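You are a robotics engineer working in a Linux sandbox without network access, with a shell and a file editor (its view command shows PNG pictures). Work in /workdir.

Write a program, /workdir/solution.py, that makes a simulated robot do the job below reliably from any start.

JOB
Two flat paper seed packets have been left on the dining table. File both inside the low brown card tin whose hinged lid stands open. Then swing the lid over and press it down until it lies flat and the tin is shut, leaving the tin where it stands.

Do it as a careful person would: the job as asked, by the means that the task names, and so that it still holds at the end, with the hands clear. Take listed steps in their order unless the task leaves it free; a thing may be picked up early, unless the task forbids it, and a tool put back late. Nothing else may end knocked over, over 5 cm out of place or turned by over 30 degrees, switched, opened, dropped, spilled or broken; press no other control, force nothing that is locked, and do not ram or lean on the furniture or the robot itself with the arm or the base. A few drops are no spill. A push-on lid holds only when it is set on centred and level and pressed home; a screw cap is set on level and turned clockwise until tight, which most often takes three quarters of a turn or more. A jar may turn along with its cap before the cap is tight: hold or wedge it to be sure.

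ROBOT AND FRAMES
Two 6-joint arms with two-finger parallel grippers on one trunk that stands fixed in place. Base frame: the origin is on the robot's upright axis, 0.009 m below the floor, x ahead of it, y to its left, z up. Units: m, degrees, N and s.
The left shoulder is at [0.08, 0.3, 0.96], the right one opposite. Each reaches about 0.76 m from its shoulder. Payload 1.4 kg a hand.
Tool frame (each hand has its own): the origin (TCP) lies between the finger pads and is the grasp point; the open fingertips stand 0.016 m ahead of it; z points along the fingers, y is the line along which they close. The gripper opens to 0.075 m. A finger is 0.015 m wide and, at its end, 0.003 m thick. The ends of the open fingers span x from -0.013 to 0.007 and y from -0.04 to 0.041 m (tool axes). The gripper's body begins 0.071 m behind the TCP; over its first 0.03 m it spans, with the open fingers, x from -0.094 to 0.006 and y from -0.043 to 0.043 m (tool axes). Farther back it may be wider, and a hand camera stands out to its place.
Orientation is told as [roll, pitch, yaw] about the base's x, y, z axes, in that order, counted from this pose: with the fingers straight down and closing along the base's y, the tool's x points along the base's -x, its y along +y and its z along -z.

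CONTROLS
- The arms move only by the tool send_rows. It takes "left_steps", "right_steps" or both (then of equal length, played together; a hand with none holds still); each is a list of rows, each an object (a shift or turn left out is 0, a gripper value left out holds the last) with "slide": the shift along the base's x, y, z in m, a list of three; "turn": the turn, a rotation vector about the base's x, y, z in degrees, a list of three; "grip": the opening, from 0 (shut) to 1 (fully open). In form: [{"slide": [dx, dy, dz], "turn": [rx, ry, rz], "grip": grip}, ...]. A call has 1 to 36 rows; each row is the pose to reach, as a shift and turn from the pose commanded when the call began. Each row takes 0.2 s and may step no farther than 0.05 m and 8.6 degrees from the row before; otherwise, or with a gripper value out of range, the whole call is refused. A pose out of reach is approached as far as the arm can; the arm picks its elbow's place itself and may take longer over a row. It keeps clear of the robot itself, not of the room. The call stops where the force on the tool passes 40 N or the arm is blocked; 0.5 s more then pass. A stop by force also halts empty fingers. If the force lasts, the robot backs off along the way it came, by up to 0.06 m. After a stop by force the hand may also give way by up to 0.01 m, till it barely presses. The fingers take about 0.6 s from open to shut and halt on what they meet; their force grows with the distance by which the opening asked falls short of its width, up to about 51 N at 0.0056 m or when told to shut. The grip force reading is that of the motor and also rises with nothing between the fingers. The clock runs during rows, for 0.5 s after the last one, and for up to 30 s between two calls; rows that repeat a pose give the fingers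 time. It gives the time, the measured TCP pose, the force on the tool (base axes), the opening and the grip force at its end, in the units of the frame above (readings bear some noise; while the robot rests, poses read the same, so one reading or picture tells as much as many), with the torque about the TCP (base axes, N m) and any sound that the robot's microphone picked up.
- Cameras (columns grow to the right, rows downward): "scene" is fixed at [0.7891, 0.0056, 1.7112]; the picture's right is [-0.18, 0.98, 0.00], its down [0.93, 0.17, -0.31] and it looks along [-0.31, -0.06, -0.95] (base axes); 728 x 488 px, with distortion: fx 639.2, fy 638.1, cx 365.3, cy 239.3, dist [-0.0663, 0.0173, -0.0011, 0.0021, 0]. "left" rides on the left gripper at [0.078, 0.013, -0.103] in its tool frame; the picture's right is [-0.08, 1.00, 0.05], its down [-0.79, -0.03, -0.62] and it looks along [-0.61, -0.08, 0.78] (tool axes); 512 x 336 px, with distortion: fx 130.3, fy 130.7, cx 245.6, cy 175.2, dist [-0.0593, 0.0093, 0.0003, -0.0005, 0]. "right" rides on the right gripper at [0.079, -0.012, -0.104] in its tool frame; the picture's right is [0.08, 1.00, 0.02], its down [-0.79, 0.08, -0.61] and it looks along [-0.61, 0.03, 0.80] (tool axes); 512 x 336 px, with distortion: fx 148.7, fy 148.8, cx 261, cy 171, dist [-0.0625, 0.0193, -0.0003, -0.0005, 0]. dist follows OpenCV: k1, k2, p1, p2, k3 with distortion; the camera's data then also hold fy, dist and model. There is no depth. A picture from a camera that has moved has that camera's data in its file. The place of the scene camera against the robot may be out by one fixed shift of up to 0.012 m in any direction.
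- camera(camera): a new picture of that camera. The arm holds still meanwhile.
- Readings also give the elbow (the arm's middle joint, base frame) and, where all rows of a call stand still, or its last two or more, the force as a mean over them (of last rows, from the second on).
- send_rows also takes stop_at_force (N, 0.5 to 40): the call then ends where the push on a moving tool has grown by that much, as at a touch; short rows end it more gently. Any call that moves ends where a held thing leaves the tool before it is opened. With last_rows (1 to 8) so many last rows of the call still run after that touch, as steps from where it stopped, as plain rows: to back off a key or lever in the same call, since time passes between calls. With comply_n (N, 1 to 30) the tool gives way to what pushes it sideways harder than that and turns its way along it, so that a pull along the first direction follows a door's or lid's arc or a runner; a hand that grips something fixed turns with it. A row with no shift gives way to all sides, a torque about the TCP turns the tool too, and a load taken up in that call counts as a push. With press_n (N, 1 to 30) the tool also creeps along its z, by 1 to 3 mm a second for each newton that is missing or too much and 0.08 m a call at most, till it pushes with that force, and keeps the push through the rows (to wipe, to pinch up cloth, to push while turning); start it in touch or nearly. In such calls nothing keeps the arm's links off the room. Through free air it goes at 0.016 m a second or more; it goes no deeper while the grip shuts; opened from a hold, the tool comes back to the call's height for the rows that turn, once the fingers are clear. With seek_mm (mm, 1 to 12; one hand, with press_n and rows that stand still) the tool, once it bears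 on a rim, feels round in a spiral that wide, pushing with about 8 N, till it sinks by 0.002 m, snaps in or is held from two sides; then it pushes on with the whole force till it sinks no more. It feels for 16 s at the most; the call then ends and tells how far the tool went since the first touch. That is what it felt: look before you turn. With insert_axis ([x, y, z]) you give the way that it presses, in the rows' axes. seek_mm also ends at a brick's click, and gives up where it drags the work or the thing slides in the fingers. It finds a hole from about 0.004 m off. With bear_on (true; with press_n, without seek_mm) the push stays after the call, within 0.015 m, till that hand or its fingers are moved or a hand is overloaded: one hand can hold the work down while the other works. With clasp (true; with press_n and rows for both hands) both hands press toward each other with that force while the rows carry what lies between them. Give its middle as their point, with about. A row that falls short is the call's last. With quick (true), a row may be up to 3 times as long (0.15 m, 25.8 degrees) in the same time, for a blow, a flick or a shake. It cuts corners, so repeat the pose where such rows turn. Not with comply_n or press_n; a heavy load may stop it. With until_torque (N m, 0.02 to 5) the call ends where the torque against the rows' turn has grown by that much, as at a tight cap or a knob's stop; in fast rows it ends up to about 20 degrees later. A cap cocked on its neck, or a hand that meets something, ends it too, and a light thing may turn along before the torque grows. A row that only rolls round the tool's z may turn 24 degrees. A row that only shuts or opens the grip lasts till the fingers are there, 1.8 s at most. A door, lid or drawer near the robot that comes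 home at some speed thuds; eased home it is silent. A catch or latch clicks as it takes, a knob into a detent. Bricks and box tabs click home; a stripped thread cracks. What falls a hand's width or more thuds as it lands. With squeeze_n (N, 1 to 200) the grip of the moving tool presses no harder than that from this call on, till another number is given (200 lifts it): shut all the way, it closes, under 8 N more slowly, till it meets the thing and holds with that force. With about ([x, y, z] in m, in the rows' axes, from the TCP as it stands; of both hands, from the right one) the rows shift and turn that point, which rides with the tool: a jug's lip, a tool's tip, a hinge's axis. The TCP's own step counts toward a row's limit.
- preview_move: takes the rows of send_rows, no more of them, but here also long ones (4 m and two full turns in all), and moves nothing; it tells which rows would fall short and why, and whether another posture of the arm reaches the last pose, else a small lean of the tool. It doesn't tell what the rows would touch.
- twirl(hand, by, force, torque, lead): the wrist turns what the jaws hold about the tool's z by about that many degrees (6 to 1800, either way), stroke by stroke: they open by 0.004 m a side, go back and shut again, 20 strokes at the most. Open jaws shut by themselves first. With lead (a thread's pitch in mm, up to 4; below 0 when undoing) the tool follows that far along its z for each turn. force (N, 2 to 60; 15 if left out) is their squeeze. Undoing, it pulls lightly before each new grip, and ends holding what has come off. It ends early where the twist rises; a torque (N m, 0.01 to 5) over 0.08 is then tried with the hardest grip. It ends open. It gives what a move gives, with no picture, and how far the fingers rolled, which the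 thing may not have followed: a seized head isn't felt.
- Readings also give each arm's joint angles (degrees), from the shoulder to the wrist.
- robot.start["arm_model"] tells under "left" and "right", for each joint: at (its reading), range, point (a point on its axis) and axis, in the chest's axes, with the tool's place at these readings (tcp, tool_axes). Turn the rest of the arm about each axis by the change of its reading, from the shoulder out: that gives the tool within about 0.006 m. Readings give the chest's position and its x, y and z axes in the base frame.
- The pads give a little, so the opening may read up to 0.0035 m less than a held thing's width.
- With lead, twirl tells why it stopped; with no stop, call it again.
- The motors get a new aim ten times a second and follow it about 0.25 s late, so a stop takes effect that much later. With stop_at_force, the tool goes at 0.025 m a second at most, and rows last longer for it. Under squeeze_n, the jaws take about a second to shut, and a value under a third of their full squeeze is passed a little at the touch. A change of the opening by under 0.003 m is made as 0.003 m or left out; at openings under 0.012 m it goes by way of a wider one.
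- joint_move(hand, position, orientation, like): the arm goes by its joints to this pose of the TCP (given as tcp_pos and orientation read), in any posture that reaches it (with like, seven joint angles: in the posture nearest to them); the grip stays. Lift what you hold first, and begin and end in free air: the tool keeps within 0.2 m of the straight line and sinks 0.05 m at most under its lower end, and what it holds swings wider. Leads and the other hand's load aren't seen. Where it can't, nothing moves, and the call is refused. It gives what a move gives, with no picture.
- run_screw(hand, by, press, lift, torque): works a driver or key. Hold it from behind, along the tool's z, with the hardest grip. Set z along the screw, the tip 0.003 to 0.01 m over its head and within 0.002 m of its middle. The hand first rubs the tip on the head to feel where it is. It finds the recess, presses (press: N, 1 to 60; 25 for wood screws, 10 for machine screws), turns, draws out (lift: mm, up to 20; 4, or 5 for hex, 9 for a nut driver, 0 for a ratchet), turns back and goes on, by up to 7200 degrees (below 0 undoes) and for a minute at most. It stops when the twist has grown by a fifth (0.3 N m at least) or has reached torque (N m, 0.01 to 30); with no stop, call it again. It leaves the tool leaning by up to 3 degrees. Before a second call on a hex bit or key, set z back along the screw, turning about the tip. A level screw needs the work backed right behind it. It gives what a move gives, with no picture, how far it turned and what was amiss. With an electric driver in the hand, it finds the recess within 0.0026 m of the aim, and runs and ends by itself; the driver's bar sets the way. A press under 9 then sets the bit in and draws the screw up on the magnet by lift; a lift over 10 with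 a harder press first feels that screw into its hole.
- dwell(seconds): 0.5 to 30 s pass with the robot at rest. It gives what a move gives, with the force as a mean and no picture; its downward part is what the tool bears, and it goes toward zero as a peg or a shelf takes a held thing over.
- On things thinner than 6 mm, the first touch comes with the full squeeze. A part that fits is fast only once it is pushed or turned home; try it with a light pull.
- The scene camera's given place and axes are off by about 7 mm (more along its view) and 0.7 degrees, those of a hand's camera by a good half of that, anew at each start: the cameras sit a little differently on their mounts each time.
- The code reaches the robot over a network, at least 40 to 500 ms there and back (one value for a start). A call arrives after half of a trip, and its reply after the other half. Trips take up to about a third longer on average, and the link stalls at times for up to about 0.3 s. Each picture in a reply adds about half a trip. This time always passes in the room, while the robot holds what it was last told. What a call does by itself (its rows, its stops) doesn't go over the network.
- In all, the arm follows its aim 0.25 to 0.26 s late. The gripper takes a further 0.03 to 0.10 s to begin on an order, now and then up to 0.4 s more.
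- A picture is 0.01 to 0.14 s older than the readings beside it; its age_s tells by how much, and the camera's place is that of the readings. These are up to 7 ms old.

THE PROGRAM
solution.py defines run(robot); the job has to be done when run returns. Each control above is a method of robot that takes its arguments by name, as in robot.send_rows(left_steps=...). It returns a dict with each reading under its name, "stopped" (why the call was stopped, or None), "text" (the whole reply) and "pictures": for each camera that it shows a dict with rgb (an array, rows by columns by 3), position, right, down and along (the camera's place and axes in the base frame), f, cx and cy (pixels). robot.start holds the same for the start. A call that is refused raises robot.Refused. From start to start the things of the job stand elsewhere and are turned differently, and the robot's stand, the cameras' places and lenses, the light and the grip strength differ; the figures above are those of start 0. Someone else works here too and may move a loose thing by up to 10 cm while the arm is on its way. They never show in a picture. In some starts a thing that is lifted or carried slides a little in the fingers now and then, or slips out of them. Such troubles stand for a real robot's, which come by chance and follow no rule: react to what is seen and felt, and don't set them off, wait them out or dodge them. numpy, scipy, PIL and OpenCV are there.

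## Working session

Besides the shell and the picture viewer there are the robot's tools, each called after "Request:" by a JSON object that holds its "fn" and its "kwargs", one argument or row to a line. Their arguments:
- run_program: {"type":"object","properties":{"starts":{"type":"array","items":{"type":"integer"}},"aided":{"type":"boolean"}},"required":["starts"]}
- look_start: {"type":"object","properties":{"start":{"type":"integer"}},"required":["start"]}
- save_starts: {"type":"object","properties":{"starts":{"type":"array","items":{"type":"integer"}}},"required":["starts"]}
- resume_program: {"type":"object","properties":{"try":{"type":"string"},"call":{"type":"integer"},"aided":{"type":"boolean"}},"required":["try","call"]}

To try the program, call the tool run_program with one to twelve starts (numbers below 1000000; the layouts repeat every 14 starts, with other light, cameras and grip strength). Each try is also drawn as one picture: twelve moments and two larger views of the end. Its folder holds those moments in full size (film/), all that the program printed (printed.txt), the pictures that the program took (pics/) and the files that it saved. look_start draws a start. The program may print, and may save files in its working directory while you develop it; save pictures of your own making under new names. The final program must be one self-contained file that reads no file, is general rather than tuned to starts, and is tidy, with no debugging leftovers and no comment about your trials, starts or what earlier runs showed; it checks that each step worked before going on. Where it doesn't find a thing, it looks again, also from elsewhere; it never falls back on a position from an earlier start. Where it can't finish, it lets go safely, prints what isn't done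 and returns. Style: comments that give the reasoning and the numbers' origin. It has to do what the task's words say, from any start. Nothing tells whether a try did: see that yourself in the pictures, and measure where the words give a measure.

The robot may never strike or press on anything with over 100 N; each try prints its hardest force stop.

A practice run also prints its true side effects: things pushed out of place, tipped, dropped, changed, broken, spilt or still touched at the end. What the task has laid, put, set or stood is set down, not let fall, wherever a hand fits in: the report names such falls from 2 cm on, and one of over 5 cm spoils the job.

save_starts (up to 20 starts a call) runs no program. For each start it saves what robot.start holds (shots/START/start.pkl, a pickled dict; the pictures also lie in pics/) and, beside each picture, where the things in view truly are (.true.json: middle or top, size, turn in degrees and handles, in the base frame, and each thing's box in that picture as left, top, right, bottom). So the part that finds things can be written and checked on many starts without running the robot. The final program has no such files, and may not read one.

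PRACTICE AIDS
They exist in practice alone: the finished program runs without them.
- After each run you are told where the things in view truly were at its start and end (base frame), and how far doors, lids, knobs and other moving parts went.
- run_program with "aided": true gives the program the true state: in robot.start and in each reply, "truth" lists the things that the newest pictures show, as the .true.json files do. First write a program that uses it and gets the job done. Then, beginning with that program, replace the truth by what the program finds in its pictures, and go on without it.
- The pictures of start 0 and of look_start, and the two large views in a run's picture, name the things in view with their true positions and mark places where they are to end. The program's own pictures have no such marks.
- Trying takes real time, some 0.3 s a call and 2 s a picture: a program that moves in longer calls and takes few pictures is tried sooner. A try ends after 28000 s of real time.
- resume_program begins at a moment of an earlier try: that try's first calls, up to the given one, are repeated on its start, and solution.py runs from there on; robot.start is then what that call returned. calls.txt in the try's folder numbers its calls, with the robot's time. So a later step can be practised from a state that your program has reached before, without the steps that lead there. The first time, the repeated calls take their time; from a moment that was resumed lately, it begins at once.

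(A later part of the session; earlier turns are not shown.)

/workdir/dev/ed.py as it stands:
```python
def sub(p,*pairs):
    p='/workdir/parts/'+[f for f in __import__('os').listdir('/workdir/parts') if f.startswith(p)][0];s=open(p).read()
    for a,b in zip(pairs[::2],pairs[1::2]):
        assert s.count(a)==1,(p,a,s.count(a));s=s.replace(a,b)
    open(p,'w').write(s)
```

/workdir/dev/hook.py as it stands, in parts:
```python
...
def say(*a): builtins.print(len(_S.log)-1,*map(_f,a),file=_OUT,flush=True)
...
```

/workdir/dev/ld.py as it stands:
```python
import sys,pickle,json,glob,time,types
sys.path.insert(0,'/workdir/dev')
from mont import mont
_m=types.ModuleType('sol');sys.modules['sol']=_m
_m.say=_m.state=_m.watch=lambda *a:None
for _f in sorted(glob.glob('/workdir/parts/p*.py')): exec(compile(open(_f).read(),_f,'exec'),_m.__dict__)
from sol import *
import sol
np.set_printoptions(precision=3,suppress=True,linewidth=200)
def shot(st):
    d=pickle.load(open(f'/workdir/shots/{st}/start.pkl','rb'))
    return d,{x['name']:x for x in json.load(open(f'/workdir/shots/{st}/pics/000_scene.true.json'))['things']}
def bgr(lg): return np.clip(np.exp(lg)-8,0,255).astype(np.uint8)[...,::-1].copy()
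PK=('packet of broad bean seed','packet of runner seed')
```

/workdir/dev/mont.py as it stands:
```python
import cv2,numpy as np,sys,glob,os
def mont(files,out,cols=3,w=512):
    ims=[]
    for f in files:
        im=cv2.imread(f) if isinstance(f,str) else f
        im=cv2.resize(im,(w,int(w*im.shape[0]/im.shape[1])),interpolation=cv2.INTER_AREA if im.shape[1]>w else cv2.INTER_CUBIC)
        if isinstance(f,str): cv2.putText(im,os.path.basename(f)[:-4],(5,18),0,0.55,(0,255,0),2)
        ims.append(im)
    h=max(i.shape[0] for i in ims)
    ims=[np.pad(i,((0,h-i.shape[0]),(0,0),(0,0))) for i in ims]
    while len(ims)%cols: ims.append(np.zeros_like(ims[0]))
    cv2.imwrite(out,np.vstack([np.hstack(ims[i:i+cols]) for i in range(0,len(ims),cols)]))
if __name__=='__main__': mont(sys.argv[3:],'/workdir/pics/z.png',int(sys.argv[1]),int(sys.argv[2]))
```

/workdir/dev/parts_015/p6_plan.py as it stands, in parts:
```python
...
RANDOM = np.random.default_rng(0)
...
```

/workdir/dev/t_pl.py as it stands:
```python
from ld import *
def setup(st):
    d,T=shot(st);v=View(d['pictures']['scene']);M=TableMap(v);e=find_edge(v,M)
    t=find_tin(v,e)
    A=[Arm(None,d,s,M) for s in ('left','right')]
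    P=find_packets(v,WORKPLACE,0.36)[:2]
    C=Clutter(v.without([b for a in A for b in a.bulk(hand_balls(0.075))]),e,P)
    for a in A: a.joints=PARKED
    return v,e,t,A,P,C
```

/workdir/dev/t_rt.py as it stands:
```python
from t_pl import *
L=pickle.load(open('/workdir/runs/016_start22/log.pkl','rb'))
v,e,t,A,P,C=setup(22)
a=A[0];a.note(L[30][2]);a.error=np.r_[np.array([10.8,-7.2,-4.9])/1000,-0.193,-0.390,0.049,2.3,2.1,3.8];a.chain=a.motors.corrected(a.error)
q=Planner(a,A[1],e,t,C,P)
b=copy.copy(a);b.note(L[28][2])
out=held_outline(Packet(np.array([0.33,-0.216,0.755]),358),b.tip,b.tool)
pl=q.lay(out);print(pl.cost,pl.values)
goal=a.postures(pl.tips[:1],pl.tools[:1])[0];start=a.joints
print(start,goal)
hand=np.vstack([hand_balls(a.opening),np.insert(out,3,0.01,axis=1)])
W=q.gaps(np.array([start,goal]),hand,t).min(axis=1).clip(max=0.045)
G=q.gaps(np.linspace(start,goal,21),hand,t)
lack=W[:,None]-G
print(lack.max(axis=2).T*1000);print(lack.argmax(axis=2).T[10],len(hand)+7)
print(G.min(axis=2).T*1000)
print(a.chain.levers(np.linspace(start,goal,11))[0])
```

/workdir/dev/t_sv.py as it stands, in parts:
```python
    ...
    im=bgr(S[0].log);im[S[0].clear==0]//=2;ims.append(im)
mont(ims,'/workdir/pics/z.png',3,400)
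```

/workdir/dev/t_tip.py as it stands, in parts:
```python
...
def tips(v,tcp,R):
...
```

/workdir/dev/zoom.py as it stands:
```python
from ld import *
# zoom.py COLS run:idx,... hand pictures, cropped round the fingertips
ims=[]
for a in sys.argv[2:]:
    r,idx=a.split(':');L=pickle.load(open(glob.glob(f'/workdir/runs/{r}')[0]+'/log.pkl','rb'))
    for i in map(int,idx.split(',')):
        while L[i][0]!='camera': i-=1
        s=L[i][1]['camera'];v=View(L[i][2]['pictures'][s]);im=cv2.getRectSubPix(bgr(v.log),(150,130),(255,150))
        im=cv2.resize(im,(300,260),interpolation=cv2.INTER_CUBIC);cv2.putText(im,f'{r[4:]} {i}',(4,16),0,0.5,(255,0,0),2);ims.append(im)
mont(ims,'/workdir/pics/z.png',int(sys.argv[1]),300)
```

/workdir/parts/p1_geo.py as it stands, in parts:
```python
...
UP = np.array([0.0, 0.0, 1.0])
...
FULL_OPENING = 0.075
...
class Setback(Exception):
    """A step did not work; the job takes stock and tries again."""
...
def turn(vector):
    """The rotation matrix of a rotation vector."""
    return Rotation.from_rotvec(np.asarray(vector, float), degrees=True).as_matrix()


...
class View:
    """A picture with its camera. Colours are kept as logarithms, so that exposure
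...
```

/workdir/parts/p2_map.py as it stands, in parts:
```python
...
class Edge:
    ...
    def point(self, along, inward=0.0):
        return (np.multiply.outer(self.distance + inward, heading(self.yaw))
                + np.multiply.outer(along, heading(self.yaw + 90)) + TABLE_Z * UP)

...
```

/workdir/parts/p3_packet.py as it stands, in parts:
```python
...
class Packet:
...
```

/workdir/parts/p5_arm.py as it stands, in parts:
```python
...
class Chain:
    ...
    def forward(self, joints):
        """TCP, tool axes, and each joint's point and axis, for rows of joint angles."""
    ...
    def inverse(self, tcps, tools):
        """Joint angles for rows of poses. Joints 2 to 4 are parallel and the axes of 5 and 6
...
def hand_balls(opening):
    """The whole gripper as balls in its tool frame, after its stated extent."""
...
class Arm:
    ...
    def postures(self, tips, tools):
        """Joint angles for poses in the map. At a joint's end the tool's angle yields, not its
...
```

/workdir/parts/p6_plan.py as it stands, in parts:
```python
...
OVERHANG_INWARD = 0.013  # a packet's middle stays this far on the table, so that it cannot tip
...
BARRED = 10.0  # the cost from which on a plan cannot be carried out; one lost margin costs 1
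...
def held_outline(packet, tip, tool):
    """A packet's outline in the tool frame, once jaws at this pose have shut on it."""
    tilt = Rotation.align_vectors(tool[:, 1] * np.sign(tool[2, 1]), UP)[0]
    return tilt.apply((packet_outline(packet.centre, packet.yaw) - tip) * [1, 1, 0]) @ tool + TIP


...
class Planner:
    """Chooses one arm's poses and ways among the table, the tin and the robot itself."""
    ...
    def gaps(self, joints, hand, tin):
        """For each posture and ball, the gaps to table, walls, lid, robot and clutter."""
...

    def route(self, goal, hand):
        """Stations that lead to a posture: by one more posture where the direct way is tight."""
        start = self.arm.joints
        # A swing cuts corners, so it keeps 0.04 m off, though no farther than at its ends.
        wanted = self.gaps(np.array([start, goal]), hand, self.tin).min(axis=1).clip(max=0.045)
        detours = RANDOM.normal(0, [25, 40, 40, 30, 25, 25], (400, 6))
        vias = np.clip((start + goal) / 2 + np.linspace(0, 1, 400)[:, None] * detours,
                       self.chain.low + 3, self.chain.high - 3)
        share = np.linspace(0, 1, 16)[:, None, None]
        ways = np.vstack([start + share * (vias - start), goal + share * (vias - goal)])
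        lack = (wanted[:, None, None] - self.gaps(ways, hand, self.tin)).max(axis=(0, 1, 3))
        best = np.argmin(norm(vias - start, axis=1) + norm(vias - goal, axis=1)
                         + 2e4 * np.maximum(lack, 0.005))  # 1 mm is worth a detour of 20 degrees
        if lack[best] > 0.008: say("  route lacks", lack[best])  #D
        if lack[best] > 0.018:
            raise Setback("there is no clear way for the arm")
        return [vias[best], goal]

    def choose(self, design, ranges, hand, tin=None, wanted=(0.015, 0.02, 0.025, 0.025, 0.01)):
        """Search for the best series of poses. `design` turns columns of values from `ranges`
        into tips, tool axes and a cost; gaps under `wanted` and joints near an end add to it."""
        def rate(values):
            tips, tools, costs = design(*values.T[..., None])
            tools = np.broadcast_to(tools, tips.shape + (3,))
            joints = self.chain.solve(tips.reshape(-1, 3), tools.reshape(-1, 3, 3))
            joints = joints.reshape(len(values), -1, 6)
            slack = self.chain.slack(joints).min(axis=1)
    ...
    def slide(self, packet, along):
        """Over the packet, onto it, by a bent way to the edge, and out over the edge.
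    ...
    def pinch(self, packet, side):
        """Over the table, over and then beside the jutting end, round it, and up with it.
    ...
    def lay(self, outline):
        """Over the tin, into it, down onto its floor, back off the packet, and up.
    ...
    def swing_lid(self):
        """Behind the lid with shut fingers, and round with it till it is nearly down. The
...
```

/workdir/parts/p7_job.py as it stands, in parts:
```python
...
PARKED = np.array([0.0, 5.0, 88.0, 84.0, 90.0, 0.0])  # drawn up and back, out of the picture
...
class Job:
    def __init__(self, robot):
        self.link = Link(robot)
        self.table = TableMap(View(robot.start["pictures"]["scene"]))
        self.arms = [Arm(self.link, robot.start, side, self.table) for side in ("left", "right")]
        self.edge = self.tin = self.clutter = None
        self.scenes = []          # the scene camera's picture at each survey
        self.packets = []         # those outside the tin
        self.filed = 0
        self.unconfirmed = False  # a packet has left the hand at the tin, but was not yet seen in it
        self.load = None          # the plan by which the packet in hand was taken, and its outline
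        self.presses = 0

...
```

View /workdir/runs/016_start22/film.png

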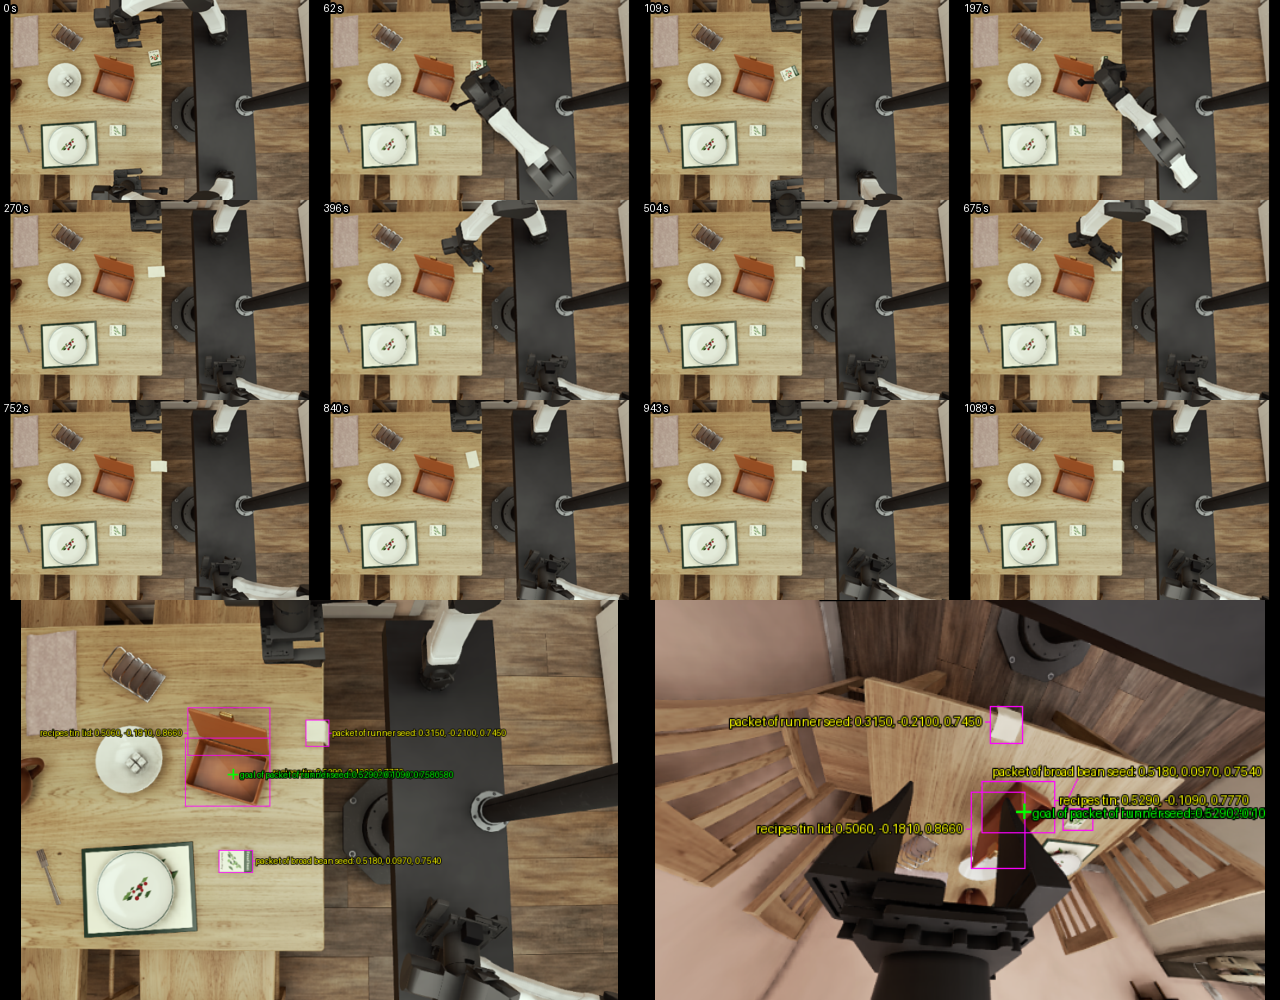

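```bash
cd /workdir/dev && sed -i 's/L\[30\]/L[29]/; s/L\[28\]/L[27]/' t_rt.py && python t_rt.py
```

```text
1.2455828809191165 [-70.711  35.024  52.139  -0.     -0.01 ]
[  51.786   43.652   98.754  -16.714   51.86  -106.715] [ 39.311  47.774  71.747   7.961  62.494 -75.38 ]
[[ -23.696  -10.231    0.     -45.761 -123.947]
 [ -23.911   -6.918    7.038  -43.324 -117.802]
 [ -24.223   -4.094   14.86   -40.114 -110.956]
 [ -24.63    -1.88    23.739  -37.409 -102.038]
 [ -25.133    1.044   32.602  -35.233  -95.191]
 [ -25.73     4.804   41.447  -33.605  -88.345]
 [ -26.42     7.816   50.269  -32.541  -81.498]
 [ -27.205    9.877   58.422  -32.052  -74.652]
 [ -28.081   12.44    56.043  -32.143  -67.805]
 [ -29.049   16.334   56.264  -32.815  -60.959]
 [ -30.107   18.958   56.685  -34.063  -54.112]
 [ -31.255   19.965   54.418  -35.877  -47.266]
 [ -32.492   19.162   51.829  -38.243  -40.419]
 [ -33.815   16.615   54.311  -41.141  -33.573]
 [ -35.225   12.597   46.829  -44.551  -24.023]
 [ -36.719    7.448   39.244  -48.446  -18.867]
 [ -38.296    1.47    31.562  -52.8    -20.733]
 [ -39.956   -0.183   23.79   -57.584  -22.682]
 [ -41.695    0.296   15.935  -62.77   -24.711]
 [ -43.514    0.346    8.002  -68.329  -26.82 ]
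 [ -45.409    0.       0.     -74.231  -29.008]]
[51 51 43 11 18] 54
[[ 68.696  55.231  10.984  90.761 168.947]
 [ 68.911  51.918   4.785  88.324 162.802]
 [ 69.223  49.094  -1.572  85.114 155.956]
 [ 69.63   46.88   -8.079  82.409 147.038]
 [ 70.133  43.956 -11.273  80.233 140.191]
 [ 70.73   40.196  -7.17   78.605 133.345]
 [ 71.42   37.184 -12.762  77.541 126.498]
 [ 72.205  35.123 -13.422  77.052 119.652]
 [ 73.081  31.024 -11.043  77.143 112.805]
 [ 74.049  27.13  -11.264  77.815 105.959]
 [ 75.107  24.506 -11.685  79.063  99.112]
 [ 76.255  23.499  -9.418  80.877  92.266]
 [ 77.492  24.302 -10.32   83.243  85.419]
 [ 78.815  26.848 -11.181  86.141  78.573]
 [ 80.225  30.866  -3.699  89.551  69.023]
 [ 81.719  36.016  -8.564  93.446  63.867]
 [ 83.296  41.994 -10.25   97.8    65.733]
 [ 84.956  43.647  -2.931 102.584  67.682]
 [ 86.695  43.168   4.516 107.77   69.711]
 [ 88.514  43.118  12.086 113.329  71.82 ]
 [ 90.409  43.464  19.773 119.231  74.008]]
[[ 0.392 -0.222  0.847]
 [ 0.411 -0.218  0.85 ]
 [ 0.428 -0.213  0.854]
 [ 0.446 -0.207  0.857]
 [ 0.462 -0.2    0.861]
 [ 0.479 -0.192  0.865]
 [ 0.494 -0.184  0.87 ]
 [ 0.509 -0.175  0.875]
 [ 0.524 -0.165  0.88 ]
 [ 0.538 -0.154  0.885]
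 [ 0.551 -0.143  0.89 ]]
```

```bash
cd /workdir && sed -n 4,26p runs/016_start17/out.txt | cut -c1-200; echo; sed -n 4,26p runs/016_start23/out.txt | cut -c1-200; grep -h "drag" runs/016_*/out.txt | awk '{print $6}' | tr -d ']' | sort -n | uniq -c
```

```text
3 survey E[-6.1 0.309 [-0.304 0.384]] filed 0 False [P[0.383 -0.165 64 0.77] P[0.591 0.144 349 0.75]]
3 plan right cost 0.15 [134.2 90.0 90.0 -1.1 0.311 -0.006 -0.003 -0.000] [[41 42 84 81 99] 16]
5   look right [201 203 1.7] True [3.2 -1.7 -3.4] [10.7 -9.2 -4.1] [-0.441 0.258 -0.086 2.1 0.594 0.965]
5   track P[0.383 -0.165 64 0.90] 0.089
7   track P[0.383 -0.165 64 0.89] 0.089
9   track P[0.383 -0.165 64 0.87] 0.089
12   track P[0.352 -0.184 377 0.79] 0.061
12 drag tip [61 -147 6] w29.6 0.100 F [-2 0 1]  rel [12 -3 16] z [3 2 3 1 3]
14   track P[0.320 -0.187 358 0.72] 0.029
14 drag tip [25 -154 5] w29.5 0.000 F [3 -1 2]  rel [8 -8 15] z [3 1 1 4 3]
16 SETBACK the packet is slipping from under the fingers
19   tin 0.96 T[0.561 -0.170 -54.3 0.157 102.1]
19 survey  filed 0 False [P[0.319 -0.186 -1 0.75] P[0.591 0.144 349 0.75]]
19 plan right cost 0.03 [27.4 90.0 90.0 -0.484 0.982 -0.000 -0.003 0.000] [[41 45 98 43 99] 42]
21   track P[0.319 -0.186 -1 0.84] 0.029
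23   track P[0.319 -0.187 0 0.84] 0.029
25   track P[0.319 -0.187 -1 0.83] 0.029
28   track P[0.319 -0.193 -11 0.74] 0.029
28 drag tip [42 -161 5] w29.5 0.200 F [3 2 1]  rel [19 5 14] z [3 2 4 5 2]
30   track P[0.316 -0.195 -11 0.73] 0.026
30 drag tip [39 -163 4] w29.5 0.100 F [5 1 2]  rel [18 3 14] z [3 1 3 5 1]
32   track P[0.311 -0.193 -5 0.71] 0.021
32 drag tip [33 -160 5] w29.5 0.200 F [2 0 2]  rel [18 2 15] z [2 2 2 1 4]

3 survey E[3.2 0.314 [-0.360 0.304]] filed 0 False [P[0.389 -0.172 215 0.71]]
3 plan right cost 0.13 [-68.3 90.0 90.0 -1.2 0.076 -0.002 -0.010 0.000] [[41 38 62 99 99] 19]
5   look right [101 101 3.7] True [-3.8 1.3 9.8] [1.9 -0.089 5.4] [-0.203 -0.499 0.498 -1.5 0.482 1.3]
5   track P[0.389 -0.172 215 0.93] 0.064
7   track P[0.389 -0.172 215 0.92] 0.064
9   track P[0.389 -0.172 215 0.92] 0.064
12   track P[0.381 -0.243 182 0.87] 0.052
12 drag tip [57 -274 3] w29.7 0.000 F [3 0 -4]  rel [12 -5 16] z [3 1 2 1 2]
14   track P[0.352 -0.253 170 0.86] 0.023
14 drag tip [19 -286 1] w29.7 0.200 F [2 0 -1]  rel [17 4 15] z [2 3 0 2 1]
16 SETBACK the packet is slipping from under the fingers
19   tin 0.96 T[0.560 -0.101 115.1 0.161 97.9]
19 survey  filed 0 False [P[0.349 -0.255 170 0.77]]
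19 plan right cost 0.07 [5.5 90.0 90.0 -1.7 -0.147 0.014 0.000 -0.000] [[41 58 90 85 99] 41]
21   track P[0.348 -0.256 170 0.86] 0.019
23   track P[0.348 -0.256 170 0.85] 0.019
25   track P[0.348 -0.256 170 0.84] 0.019
28   track P[0.357 -0.261 180 0.73] 0.027
28 drag tip [40 -284 0] w30.4 0.200 F [0 -2 -1]  rel [13 6 16] z [2 4 3 2 1]
30   track P[0.344 -0.263 181 0.72] 0.014
30 drag tip [26 -284 1] w30.4 0.100 F [-3 -2 1]  rel [12 5 17] z [1 -2 -3 2 1]
34   track P[0.345 -0.263 181 0.85] 0.015
34 plan right cost 2.04 [-0.282 84.5 14.2 4.2 0.036] [[12 99 99 37 99] 7]
      1 0
      4 1
     10 2
     35 3
     16 4
     20 5
      2 6
      2 7
      6 8
      4 9
```

```bash
cd /workdir/dev && python - <<'E'
from ld import *
ims=[]
for st in range(14):
    d,T=shot(st);im=bgr(View(d['pictures']['scene']).log);cv2.putText(im,str(st),(10,40),0,1.3,(0,0,255),3);ims.append(im)
mont(ims,'/workdir/pics/z.png',4,480)
d,T=shot(7)
for n,x in T.items(): print(n,{k:x[k] for k in x if k in('centre','size','turn','top','middle')})
E
cat t_7.py
```

```text
packet of broad bean seed {'centre': [0.583, 0.145, 0.744], 'size': [0.052, 0.078, 0.005]}
recipes tin {'centre': [0.45, -0.022, 0.768], 'size': [0.17, 0.117, 0.053]}
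packet of runner seed {'centre': [0.418, -0.215, 0.744], 'size': [0.052, 0.078, 0.005]}
recipes tin lid {'centre': [0.51, 0.003, 0.861]}
from t_pl import *
v,e,t,A,P,C=setup(7);p=min(P,key=lambda p:p.centre[1]);P=[p]
q=Planner(A[0],A[1],e,t,C,P)
class Got(Exception): pass
def grab(design,ranges,hand,*a,**k): raise Got(design,hand)
q.choose=grab
for s,vals in [(-1,(0.15,-39,15,0,0.05)),(-1,(0.18,-39,15,0,0.05)),(-1,(0.18,-25,12,0,0.05)),(-1,(0.21,-20,10,0,0.05)),(1,(0.17,-50,15,0,0.05)),(1,(0.15,-55,20,-5,0.05)),(1,(0.19,-45,15,-5,0.05)),(1,(0.21,-35,15,-5,0.05))]:
    try: q.pinch(p,s)
    except Got as g: design,hand=g.args
    tips,tools,c=design(*np.array(vals,float)[:,None,None]);J=q.chain.solve(tips[0],np.broadcast_to(tools[0],(5,3,3)));G=q.gaps(J,hand,t)
    print(s,vals,'%.2f'%c[0],'in %.0f'%(e.inward(tips[0,3])*1000),'slack',q.chain.slack(J).round())
    print('   ',*[n+' '+' '.join('%d/%d'%(G[k,i].min()*1000,G[k,i].argmin()) for i in range(5)) for k,n in ((1,'walls'),(2,'lid'),(3,'robot'))])
print({i+7:tuple((b*1000).round().astype(int).tolist()) for i,b in enumerate(hand)})
```

View /workdir/pics/z.png

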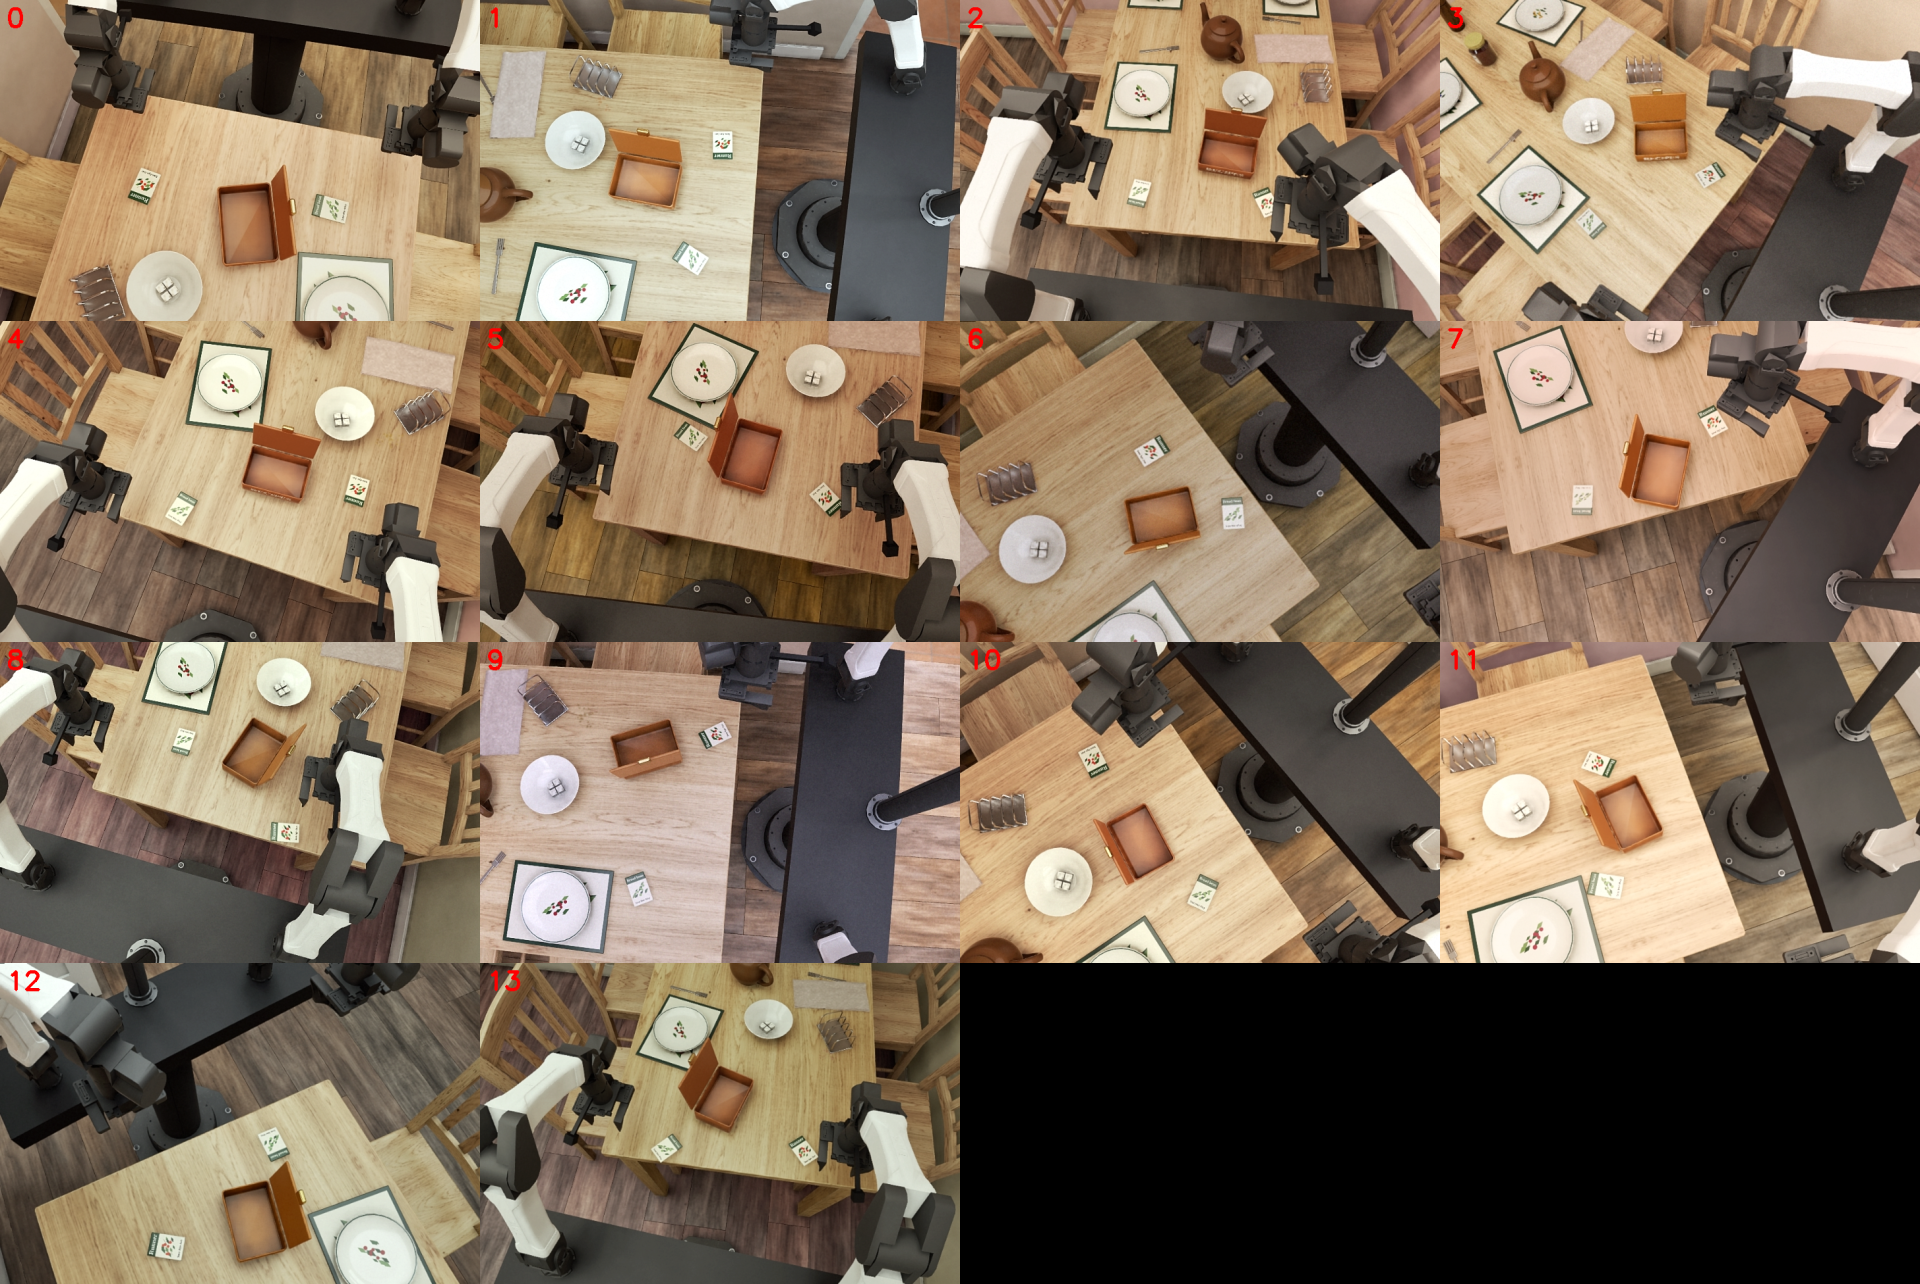

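View /workdir/shots/7/pics/000_scene.png

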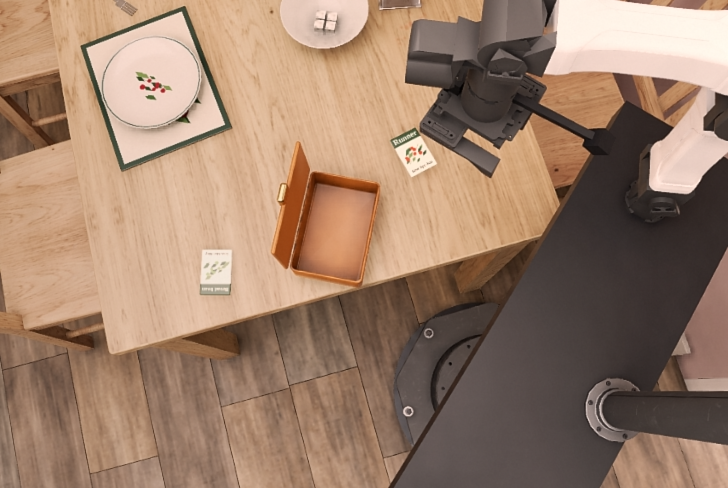

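```bash
cd /workdir && sed -n 70,150p runs/016_start22/out.txt | grep -v "tin 0\|look" | cut -c1-150; cd dev; python zoom.py 6 016_start22:85,89,92,94,102,106,109,111,120,124,127,129
```

```text
100 plan right cost 0.07 [-44.0 89.9 82.1 0.317 0.018 -0.001 0.010 -0.001] [[34 48 33 38 99] 17]
102   track P[0.354 -0.185 181 0.83] 0.040
104   track P[0.354 -0.185 181 0.79] 0.040
106   track P[0.353 -0.185 182 0.70] 0.039
109   track P[0.362 -0.204 182 0.65] 0.048
109 drag tip [59 -203 4] w30.0 0.000 F [2 4 1]  rel [-11 14 16] z [3 2 2 4 4]
111   track P[0.336 -0.215 171 0.61] 0.022
111 drag tip [32 -214 5] w30.0 0.000 F [2 0 0]  rel [-9 14 20] z [0 -9 -8 5 2]
113   track P[0.328 -0.214 179 0.50] 0.014
113 drag tip [26 -209 5] w30.0 0.000 F [2 -1 3]  rel [-8 15 26] z [-6 -29 -29 4 3]
117   track P[0.327 -0.214 176 0.51] 0.013
118 plan left cost 2.07 [-0.212 -93.7 30.3 -11.0 0.084] [[11 28 24 19 99] 10]
124   track P[0.312 -0.203 176 0.16] -0.001
124 SETBACK the packet is no longer where it was
127 survey  filed 0 False [P[0.524 0.093 -1 0.76] P[0.340 -0.214 90 0.00]]
127 plan right cost 0.31 [-44.3 69.0 64.3 -0.963 -0.759 -0.006 -0.019 0.253] [[45 67 30 26 99] 29]
129   track P[0.339 -0.214 91 0.76] 0.025
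131   track P[0.339 -0.214 91 0.77] 0.025
133   track P[0.338 -0.213 91 0.70] 0.024
136   track P[0.357 -0.202 201 0.27] 0.043
138 SETBACK the packet is no longer where it was
142 survey  filed 0 False [P[0.524 0.093 -1 0.76] P[0.342 -0.208 90 0.00]]
142 plan right cost 0.33 [-48.2 90.0 63.3 -1.0 -0.586 -0.008 -0.045 0.710] [[41 62 28 41 99] 28]
144   track P[0.340 -0.208 90 0.81] 0.026
146   track P[0.341 -0.208 91 0.82] 0.027
148   track P[0.340 -0.208 90 0.78] 0.026
151   track P[0.383 -0.227 181 0.44] 0.069
153 SETBACK the packet is no longer where it was
157 survey  filed 0 False [P[0.524 0.092 0 0.76] P[0.337 -0.227 90 0.00]]
157 plan right cost 0.28 [-38.3 85.6 61.4 -0.233 -0.407 -0.000 -0.033 0.187] [[42 68 32 42 99] 28]
159   track P[0.336 -0.227 91 0.82] 0.022
161   track P[0.336 -0.227 92 0.81] 0.022
163   track P[0.334 -0.227 90 0.77] 0.020
166   track P[0.336 -0.189 175 0.38] 0.022
168 SETBACK the packet is no longer where it was
172 survey  filed 0 False [P[0.524 0.093 -1 0.76] P[0.335 -0.231 90 0.00]]
172 plan right cost 0.29 [-35.4 88.6 60.8 -1.0 -0.744 0.005 -0.035 0.184] [[41 68 32 49 99] 28]
174   track P[0.334 -0.231 91 0.84] 0.020
176   track P[0.334 -0.231 91 0.83] 0.020
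178   track P[0.333 -0.231 90 0.78] 0.019
181   track P[0.381 -0.201 155 0.35] 0.067
183 SETBACK the packet is no longer where it was
187 survey  filed 0 False [P[0.524 0.093 -1 0.77] P[0.334 -0.237 90 0.00]]
187 plan right cost 0.29 [-38.2 87.8 61.6 -0.986 -0.550 0.007 -0.035 0.018] [[42 68 32 50 99] 28]
189   track P[0.333 -0.237 91 0.82] 0.020
191   track P[0.333 -0.237 91 0.81] 0.020
193   track P[0.332 -0.237 90 0.77] 0.019
196   track P[0.380 -0.201 155 0.43] 0.066
198 SETBACK the packet is no longer where it was
202 survey  filed 0 False [P[0.524 0.093 -1 0.76] P[0.335 -0.237 90 0.00]]
202 plan right cost 0.28 [-36.7 88.4 61.2 -0.366 -0.261 0.005 -0.033 0.124] [[41 68 32 48 99] 28]
204   track P[0.334 -0.237 91 0.80] 0.021
206   track P[0.334 -0.237 91 0.78] 0.021
208   track P[0.333 -0.237 90 0.76] 0.020
211   track P[0.377 -0.192 200 0.34] 0.063
213 SETBACK the packet is no longer where it was
217 survey  filed 0 False [P[0.524 0.093 -1 0.76] P[0.335 -0.240 90 0.00]]
217 plan right cost 0.28 [-36.7 88.7 61.2 -0.776 -0.386 0.005 -0.031 0.116] [[41 68 32 49 99] 28]
219   track P[0.334 -0.240 91 0.79] 0.021
221   track P[0.334 -0.241 90 0.78] 0.021
223   track P[0.333 -0.241 89 0.72] 0.020
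226   track P[0.328 -0.217 143 0.36] 0.014
228 SETBACK the packet is no longer where it was
232 survey  filed 0 False [P[0.524 0.093 -1 0.76] P[0.338 -0.219 114 0.00]]
232 plan right cost 0.22 [73.7 70.9 64.6 0.654 -0.729 0.009 0.001 -0.103] [[15 52 31 67 99] 11]
234   track P[0.338 -0.219 114 0.93] 0.024
236   track P[0.338 -0.219 114 0.91] 0.024
238   track P[0.339 -0.220 113 0.89] 0.025
241   track P[0.358 -0.216 176 0.55] 0.044
241 drag tip [54 -216 8] w29.7 0.300 F [-5 0 4]  rel [2 -16 16] z [3 2 2 1 1]
243   track P[0.338 -0.214 179 0.72] 0.024
```

View /workdir/pics/z.png

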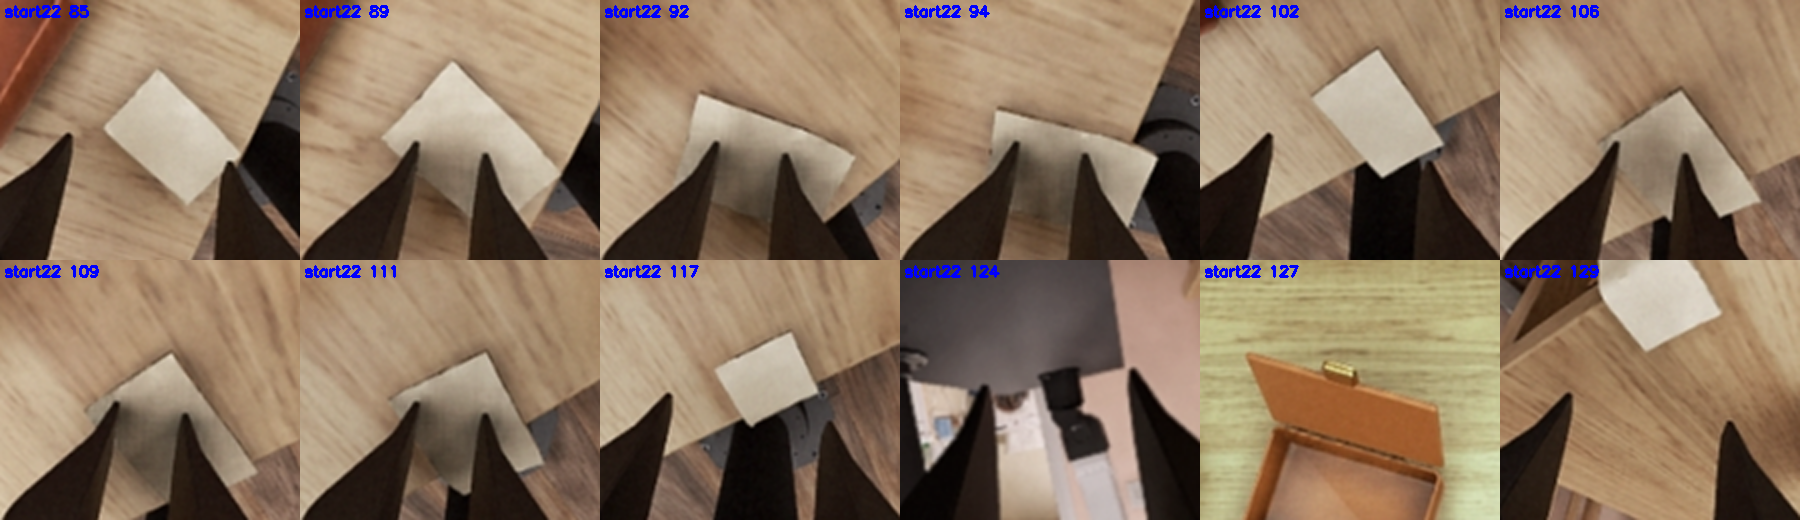

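```bash
cd /workdir && cp -r parts dev/parts_016 && cd dev && python - <<'E'
from ed import sub
s=open('/workdir/parts/p6_plan.py').read()
a=s.index('    def route(');b=s.index('    def choose(')
sub('p6',s[a:b],'''    def route(self, goal, hand):
        """Stations that lead to a posture. Two of them start on the direct way and are moved
        at random, for as long as that makes the way clearer or shorter."""
        stations = np.linspace(self.arm.joints, goal, 4)
        # A swing cuts corners, so it keeps 0.045 m off, though no farther than at its ends.
        wanted = self.gaps(stations[::3], hand, self.tin).min(axis=1).clip(max=0.045)[:, None, None]
        spread = 30 * np.linspace(0, 1, 100)[:, None, None] ** 2
        for _ in range(20):
            trials = np.tile(stations, (len(spread), 1, 1))
            shifts = spread * ([[1, 0.6], [1, -0.6]] @ RANDOM.normal(size=(len(spread), 2, 6)))
            trials[:, 1:3] = np.clip(stations[1:3] + shifts, self.chain.low + 2, self.chain.high - 2)
            ways = interp1d(range(4), trials, axis=1)(np.linspace(0, 3, 37))
            lacks = wanted - self.gaps(ways, hand, self.tin)
            lack = np.maximum(lacks.max(axis=(0, 3)) - 0.005, 0)
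            best = np.argmin(norm(np.diff(trials, axis=1), axis=2).sum(axis=1)
                             + 2e4 * (lack.max(axis=1) + lack.mean(axis=1)))  # 20 degrees a mm
            stations = trials[best]
            if best == 0 and not lack[0].any():
                break
        self.lack = lack[best].max()  #D
        if self.lack > 0.003: say("  route lacks", self.lack + 0.005)  #D
        if (lacks > np.maximum(0.6 * wanted, 0.01))[:, best].any():
            raise Setback("there is no clear way for the arm")
        return stations[1:]

''')
E
cat > t_rt.py <<'E'
from t_pl import *
def do(st):
    v,e,t,A,P,C=setup(st);o=[]
    PL=[Planner(a,o_,e,t,C,P) for a,o_ in (A,A[::-1])]
    def rt(tag,a,j0,j1,hand):
        q=PL[A.index(a)];a.joints=j0;t0=time.time()
        try: s=q.route(j1,hand);x='%.1f'%(norm(np.diff(np.vstack([j0,s]),axis=0),axis=1).sum()/norm(j1-j0))
        except Setback: x='FAIL'
        a.joints=PARKED
        if q.lack>0 or x!='1.0': o.append('%s %d x%s %.1fs'%(tag,q.lack*1000,x,time.time()-t0))
    J=lambda p,i:p.arm.postures(p.tips[[i]],p.tools[[i]])[0]
    H=hand_balls(FULL_OPENING)
    for p in P:
        r=sorted((q.pinch(p,s) for q in PL for s in (1,-1)),key=lambda p:p.cost)
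        for pl in r[:2]:
            if pl.cost>=BARRED: continue
            a=pl.arm;q=PL[A.index(a)]
            out=held_outline(Packet(e.point(pl.values[0],OVERHANG_INWARD),e.yaw),pl.tips[3],pl.tools[3]);l=q.lay(out)
            rt('park>pinch',a,PARKED,J(pl,0),H)
            rt('pinch>lay',a,J(pl,0),J(l,0),np.vstack([hand_balls(0.002),np.insert(out,3,0.01,axis=1)]))
            rt('lay>park',a,J(l,4),PARKED,hand_balls(0))
            sl=q.slide(p,pl.values[0])
            if sl.cost<BARRED:
                rt('park>slide',a,PARKED,J(sl,0),H);sl.tips[-1]+=0.05*UP
                rt('slide>pinch',a,J(sl,-1),J(pl,0),H)
    pl=min((q.swing_lid() for q in PL),key=lambda p:p.cost);rt('park>lid',pl.arm,PARKED,J(pl,0),hand_balls(0))
    return '%d: '%st+' | '.join(o)
from multiprocessing import Pool
with Pool(2) as p:
    for o in p.imap(do,map(int,sys.argv[1:])): print(o,flush=True)
E
time python t_rt.py 22 0 1 2 3 4 5 6 7 8 9 10 11 12 13
```

```text
22: pinch>lay 10 x5.8 1.3s | pinch>lay 0 x1.1 1.3s
0: pinch>lay 0 x1.1 1.4s | pinch>lay 0 x1.2 1.4s
1: pinch>lay 0 x1.2 1.4s
2: 
3: 
4: pinch>lay 0 x1.1 1.8s
5: park>pinch 0 x1.3 1.2s | pinch>lay 0 x2.5 1.5s | park>pinch 0 x1.1 1.1s
6: pinch>lay 0 x1.1 1.4s | park>slide 0 x1.1 1.1s
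7: park>slide 0 x1.1 1.1s | pinch>lay 0 x1.3 1.4s | pinch>lay 0 x1.4 1.3s
8: pinch>lay 19 xFAIL 1.4s
9: park>pinch 0 x1.3 1.3s | pinch>lay 0 x1.1 1.4s | pinch>lay 0 x1.1 1.4s
10: pinch>lay 0 x1.1 1.3s
11: pinch>lay 0 x1.1 1.3s
12: park>pinch 0 x1.2 1.1s | pinch>lay 0 x1.4 1.4s
13: pinch>lay 0 x1.6 1.3s
real	4m20.675s
user	8m11.638s
sys	0m2.835s
```

```bash
cd /workdir/dev && python - <<'E'
from ed import sub
sub('p6','''        spread = 30 * np.linspace(0, 1, 100)[:, None, None] ** 2
''','''        spread = np.repeat(np.linspace(0, 1, 100) ** 2, 2)[:, None]
''','''            trials = np.tile(stations, (len(spread), 1, 1))
            shifts = spread * ([[1, 0.6], [1, -0.6]] @ RANDOM.normal(size=(len(spread), 2, 6)))
            trials[:, 1:3] = np.clip(stations[1:3] + shifts, self.chain.low + 2, self.chain.high - 2)
''','''            trials = np.tile(stations, (100, 1, 1))
            tcps, tools, _, _ = self.chain.forward(trials[:, 1:3].reshape(-1, 6))
            moves = spread * ([[1, 0.6], [1, -0.6]] @ RANDOM.normal(size=(100, 2, 6))).reshape(-1, 6)
            moved = self.chain.inverse(tcps + 0.07 * moves[:, :3], turn(10 * moves[:, 3:]) @ tools)
            trials[:, 1:3] = moved.clip(self.chain.low + 1, self.chain.high - 1).reshape(-1, 2, 6)
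''')
E
time python t_rt.py 22 8 36 50 5 13 7 12
```

```text
22: pinch>lay 0 x2.5 1.3s | pinch>lay 0 x1.1 1.4s
8: pinch>lay 0 x2.4 1.3s | slide>pinch 0 x1.2 1.2s
36: pinch>lay 0 x2.7 1.3s | pinch>lay 0 x1.1 1.4s | pinch>lay 0 x1.1 1.3s | pinch>lay 0 x1.1 1.4s
50: pinch>lay 24 xFAIL 1.4s | slide>pinch 0 x1.1 1.2s
5: park>pinch 0 x1.3 1.1s | pinch>lay 0 x2.4 1.3s | park>pinch 0 x1.1 1.1s | pinch>lay 0 x1.1 1.4s
13: pinch>lay 0 x1.4 1.2s | slide>pinch 0 x1.1 1.1s
7: pinch>lay 0 x1.9 1.3s | pinch>lay 0 x1.9 1.5s
12: park>pinch 0 x1.1 1.1s | pinch>lay 0 x1.5 1.3s
real	2m31.957s
user	4m55.997s
sys	0m1.571s
```

```bash
cd /workdir/dev && python - <<'E'
from ed import sub
s=open('/workdir/parts/p6_plan.py').read()
a=s.index('    def route(');b=s.index('    def choose(')
sub('p6',s[a:b],'''    def route(self, goal, hand):
        """Stations that lead to a posture: off from the start, across, and in to the goal. Where
        the direct way is tight, wide random detours of it vie with small ones of the best so far."""
        stations = direct = np.repeat([self.arm.joints, goal], 2, axis=0)
        # A swing cuts corners, so it keeps 0.045 m off, though no farther than at its ends.
        wanted = self.gaps(direct, hand, self.tin).min(axis=1).clip(max=0.045)[:, None, None]
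        spread = np.linspace(0, 1, 100)[:, None, None] ** 2
        for _ in range(20):
            trials = np.where(spread > 0.4, direct, stations)
            tcps, tools, _, _ = self.chain.forward(trials[:, 1:3].reshape(-1, 6))
            moves = (spread * [[1, 0.4], [1, -0.4]] @ RANDOM.normal(size=(100, 2, 6))).reshape(-1, 6)
            moved = self.chain.inverse(tcps + 0.1 * moves[:, :3], turn(10 * moves[:, 3:]) @ tools)
            trials[:, 1:3] = moved.clip(self.chain.low + 1, self.chain.high - 1).reshape(-1, 2, 6)
            ways = interp1d([0, 8, 30, 38], trials, axis=1)(range(39))
            lacks = wanted - self.gaps(ways, hand, self.tin)
            lack = np.maximum(lacks.max(axis=(0, 3)) - 0.005, 0)
            best = np.argmin(norm(np.diff(trials, axis=1), axis=2).sum(axis=1)
                             + 2e4 * (lack.max(axis=1) + lack.mean(axis=1)))  # 20 degrees a mm
            stations = trials[best]
            if best == 0 and not lack[0].any():
                break
        self.lack = lack[best].max()  #D
        if self.lack > 0.003: say("  route lacks", self.lack + 0.005)  #D
        if (lacks > np.maximum(0.6 * wanted, 0.01))[:, best].any():
            raise Setback("there is no clear way for the arm")
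        return stations[1:]

''')
E
cat > t_rt2.py <<'E'
from t_pl import *
def do(st):
    v,e,t,A,P,C=setup(st);o=[]
    PL=[Planner(a,o_,e,t,C,P) for a,o_ in (A,A[::-1])]
    J=lambda p,i:p.arm.postures(p.tips[[i]],p.tools[[i]])[0]
    for p in P:
        pl=min((q.pinch(p,s) for q in PL for s in (1,-1)),key=lambda p:p.cost)
        a=pl.arm;q=PL[A.index(a)]
        out=held_outline(Packet(e.point(pl.values[0],OVERHANG_INWARD),e.yaw),pl.tips[3],pl.tools[3])
        for k in range(6):
            l=q.lay(out);a.joints=j0=J(pl,0);j1=J(l,0)
            try: s=q.route(j1,np.vstack([hand_balls(0.002),np.insert(out,3,0.01,axis=1)]));x='%.1f'%(norm(np.diff(np.vstack([j0,s]),axis=0),axis=1).sum()/norm(j1-j0))
            except Setback: x='FAIL'
            a.joints=PARKED;o.append('%d x%s'%(q.lack*1000,x))
    return '%d: '%st+' | '.join(o)
from multiprocessing import Pool
with Pool(2) as p:
    for o in p.imap(do,map(int,sys.argv[1:])): print(o,flush=True)
E
time python t_rt2.py 22 8 36 50 64 78 5 19
```

```text
22: 0 x2.7 | 0 x2.6 | 0 x2.2 | 0 x2.4 | 0 x2.6 | 0 x2.4 | 0 x1.0 | 0 x1.0 | 0 x1.0 | 0 x1.0 | 0 x1.0 | 0 x1.0
8: 0 x2.5 | 0 x2.7 | 0 x2.2 | 0 x2.4 | 0 x2.6 | 0 x2.5 | 0 x1.1 | 0 x1.1 | 0 x1.1 | 0 x1.1 | 0 x1.1 | 0 x1.1
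36: 0 x2.3 | 0 x2.6 | 0 x2.6 | 0 x2.2 | 0 x2.3 | 0 x2.3 | 0 x1.1 | 0 x1.0 | 0 x1.1 | 0 x1.1 | 0 x1.0 | 0 x1.1
50: 0 x1.0 | 0 x1.1 | 0 x1.0 | 0 x1.0 | 0 x1.0 | 0 x1.0 | 0 x2.5 | 0 x2.3 | 0 x2.2 | 0 x2.3 | 0 x2.4 | 0 x2.5
64: 0 x2.4 | 0 x2.6 | 0 x2.4 | 0 x2.7 | 0 x2.1 | 0 x2.5 | 0 x1.0 | 0 x1.0 | 0 x1.0 | 0 x1.0 | 0 x1.0 | 0 x1.0
78: 0 x2.1 | 0 x2.3 | 0 x2.4 | 0 x2.4 | 0 x2.4 | 0 x2.4 | 0 x1.0 | 0 x1.0 | 0 x1.0 | 0 x1.0 | 0 x1.0 | 0 x1.0
5: 0 x1.2 | 0 x1.4 | 0 x1.3 | 0 x1.3 | 0 x1.1 | 0 x1.3 | 0 x1.1 | 0 x1.0 | 0 x1.1 | 0 x1.0 | 0 x1.1 | 0 x1.0
19: 0 x1.0 | 0 x1.1 | 0 x1.1 | 0 x1.1 | 0 x1.0 | 0 x1.1 | 0 x1.5 | 0 x1.2 | 0 x2.3 | 0 x1.3 | 0 x1.6 | 0 x1.5
real	2m33.017s
user	4m59.898s
sys	0m1.516s
```

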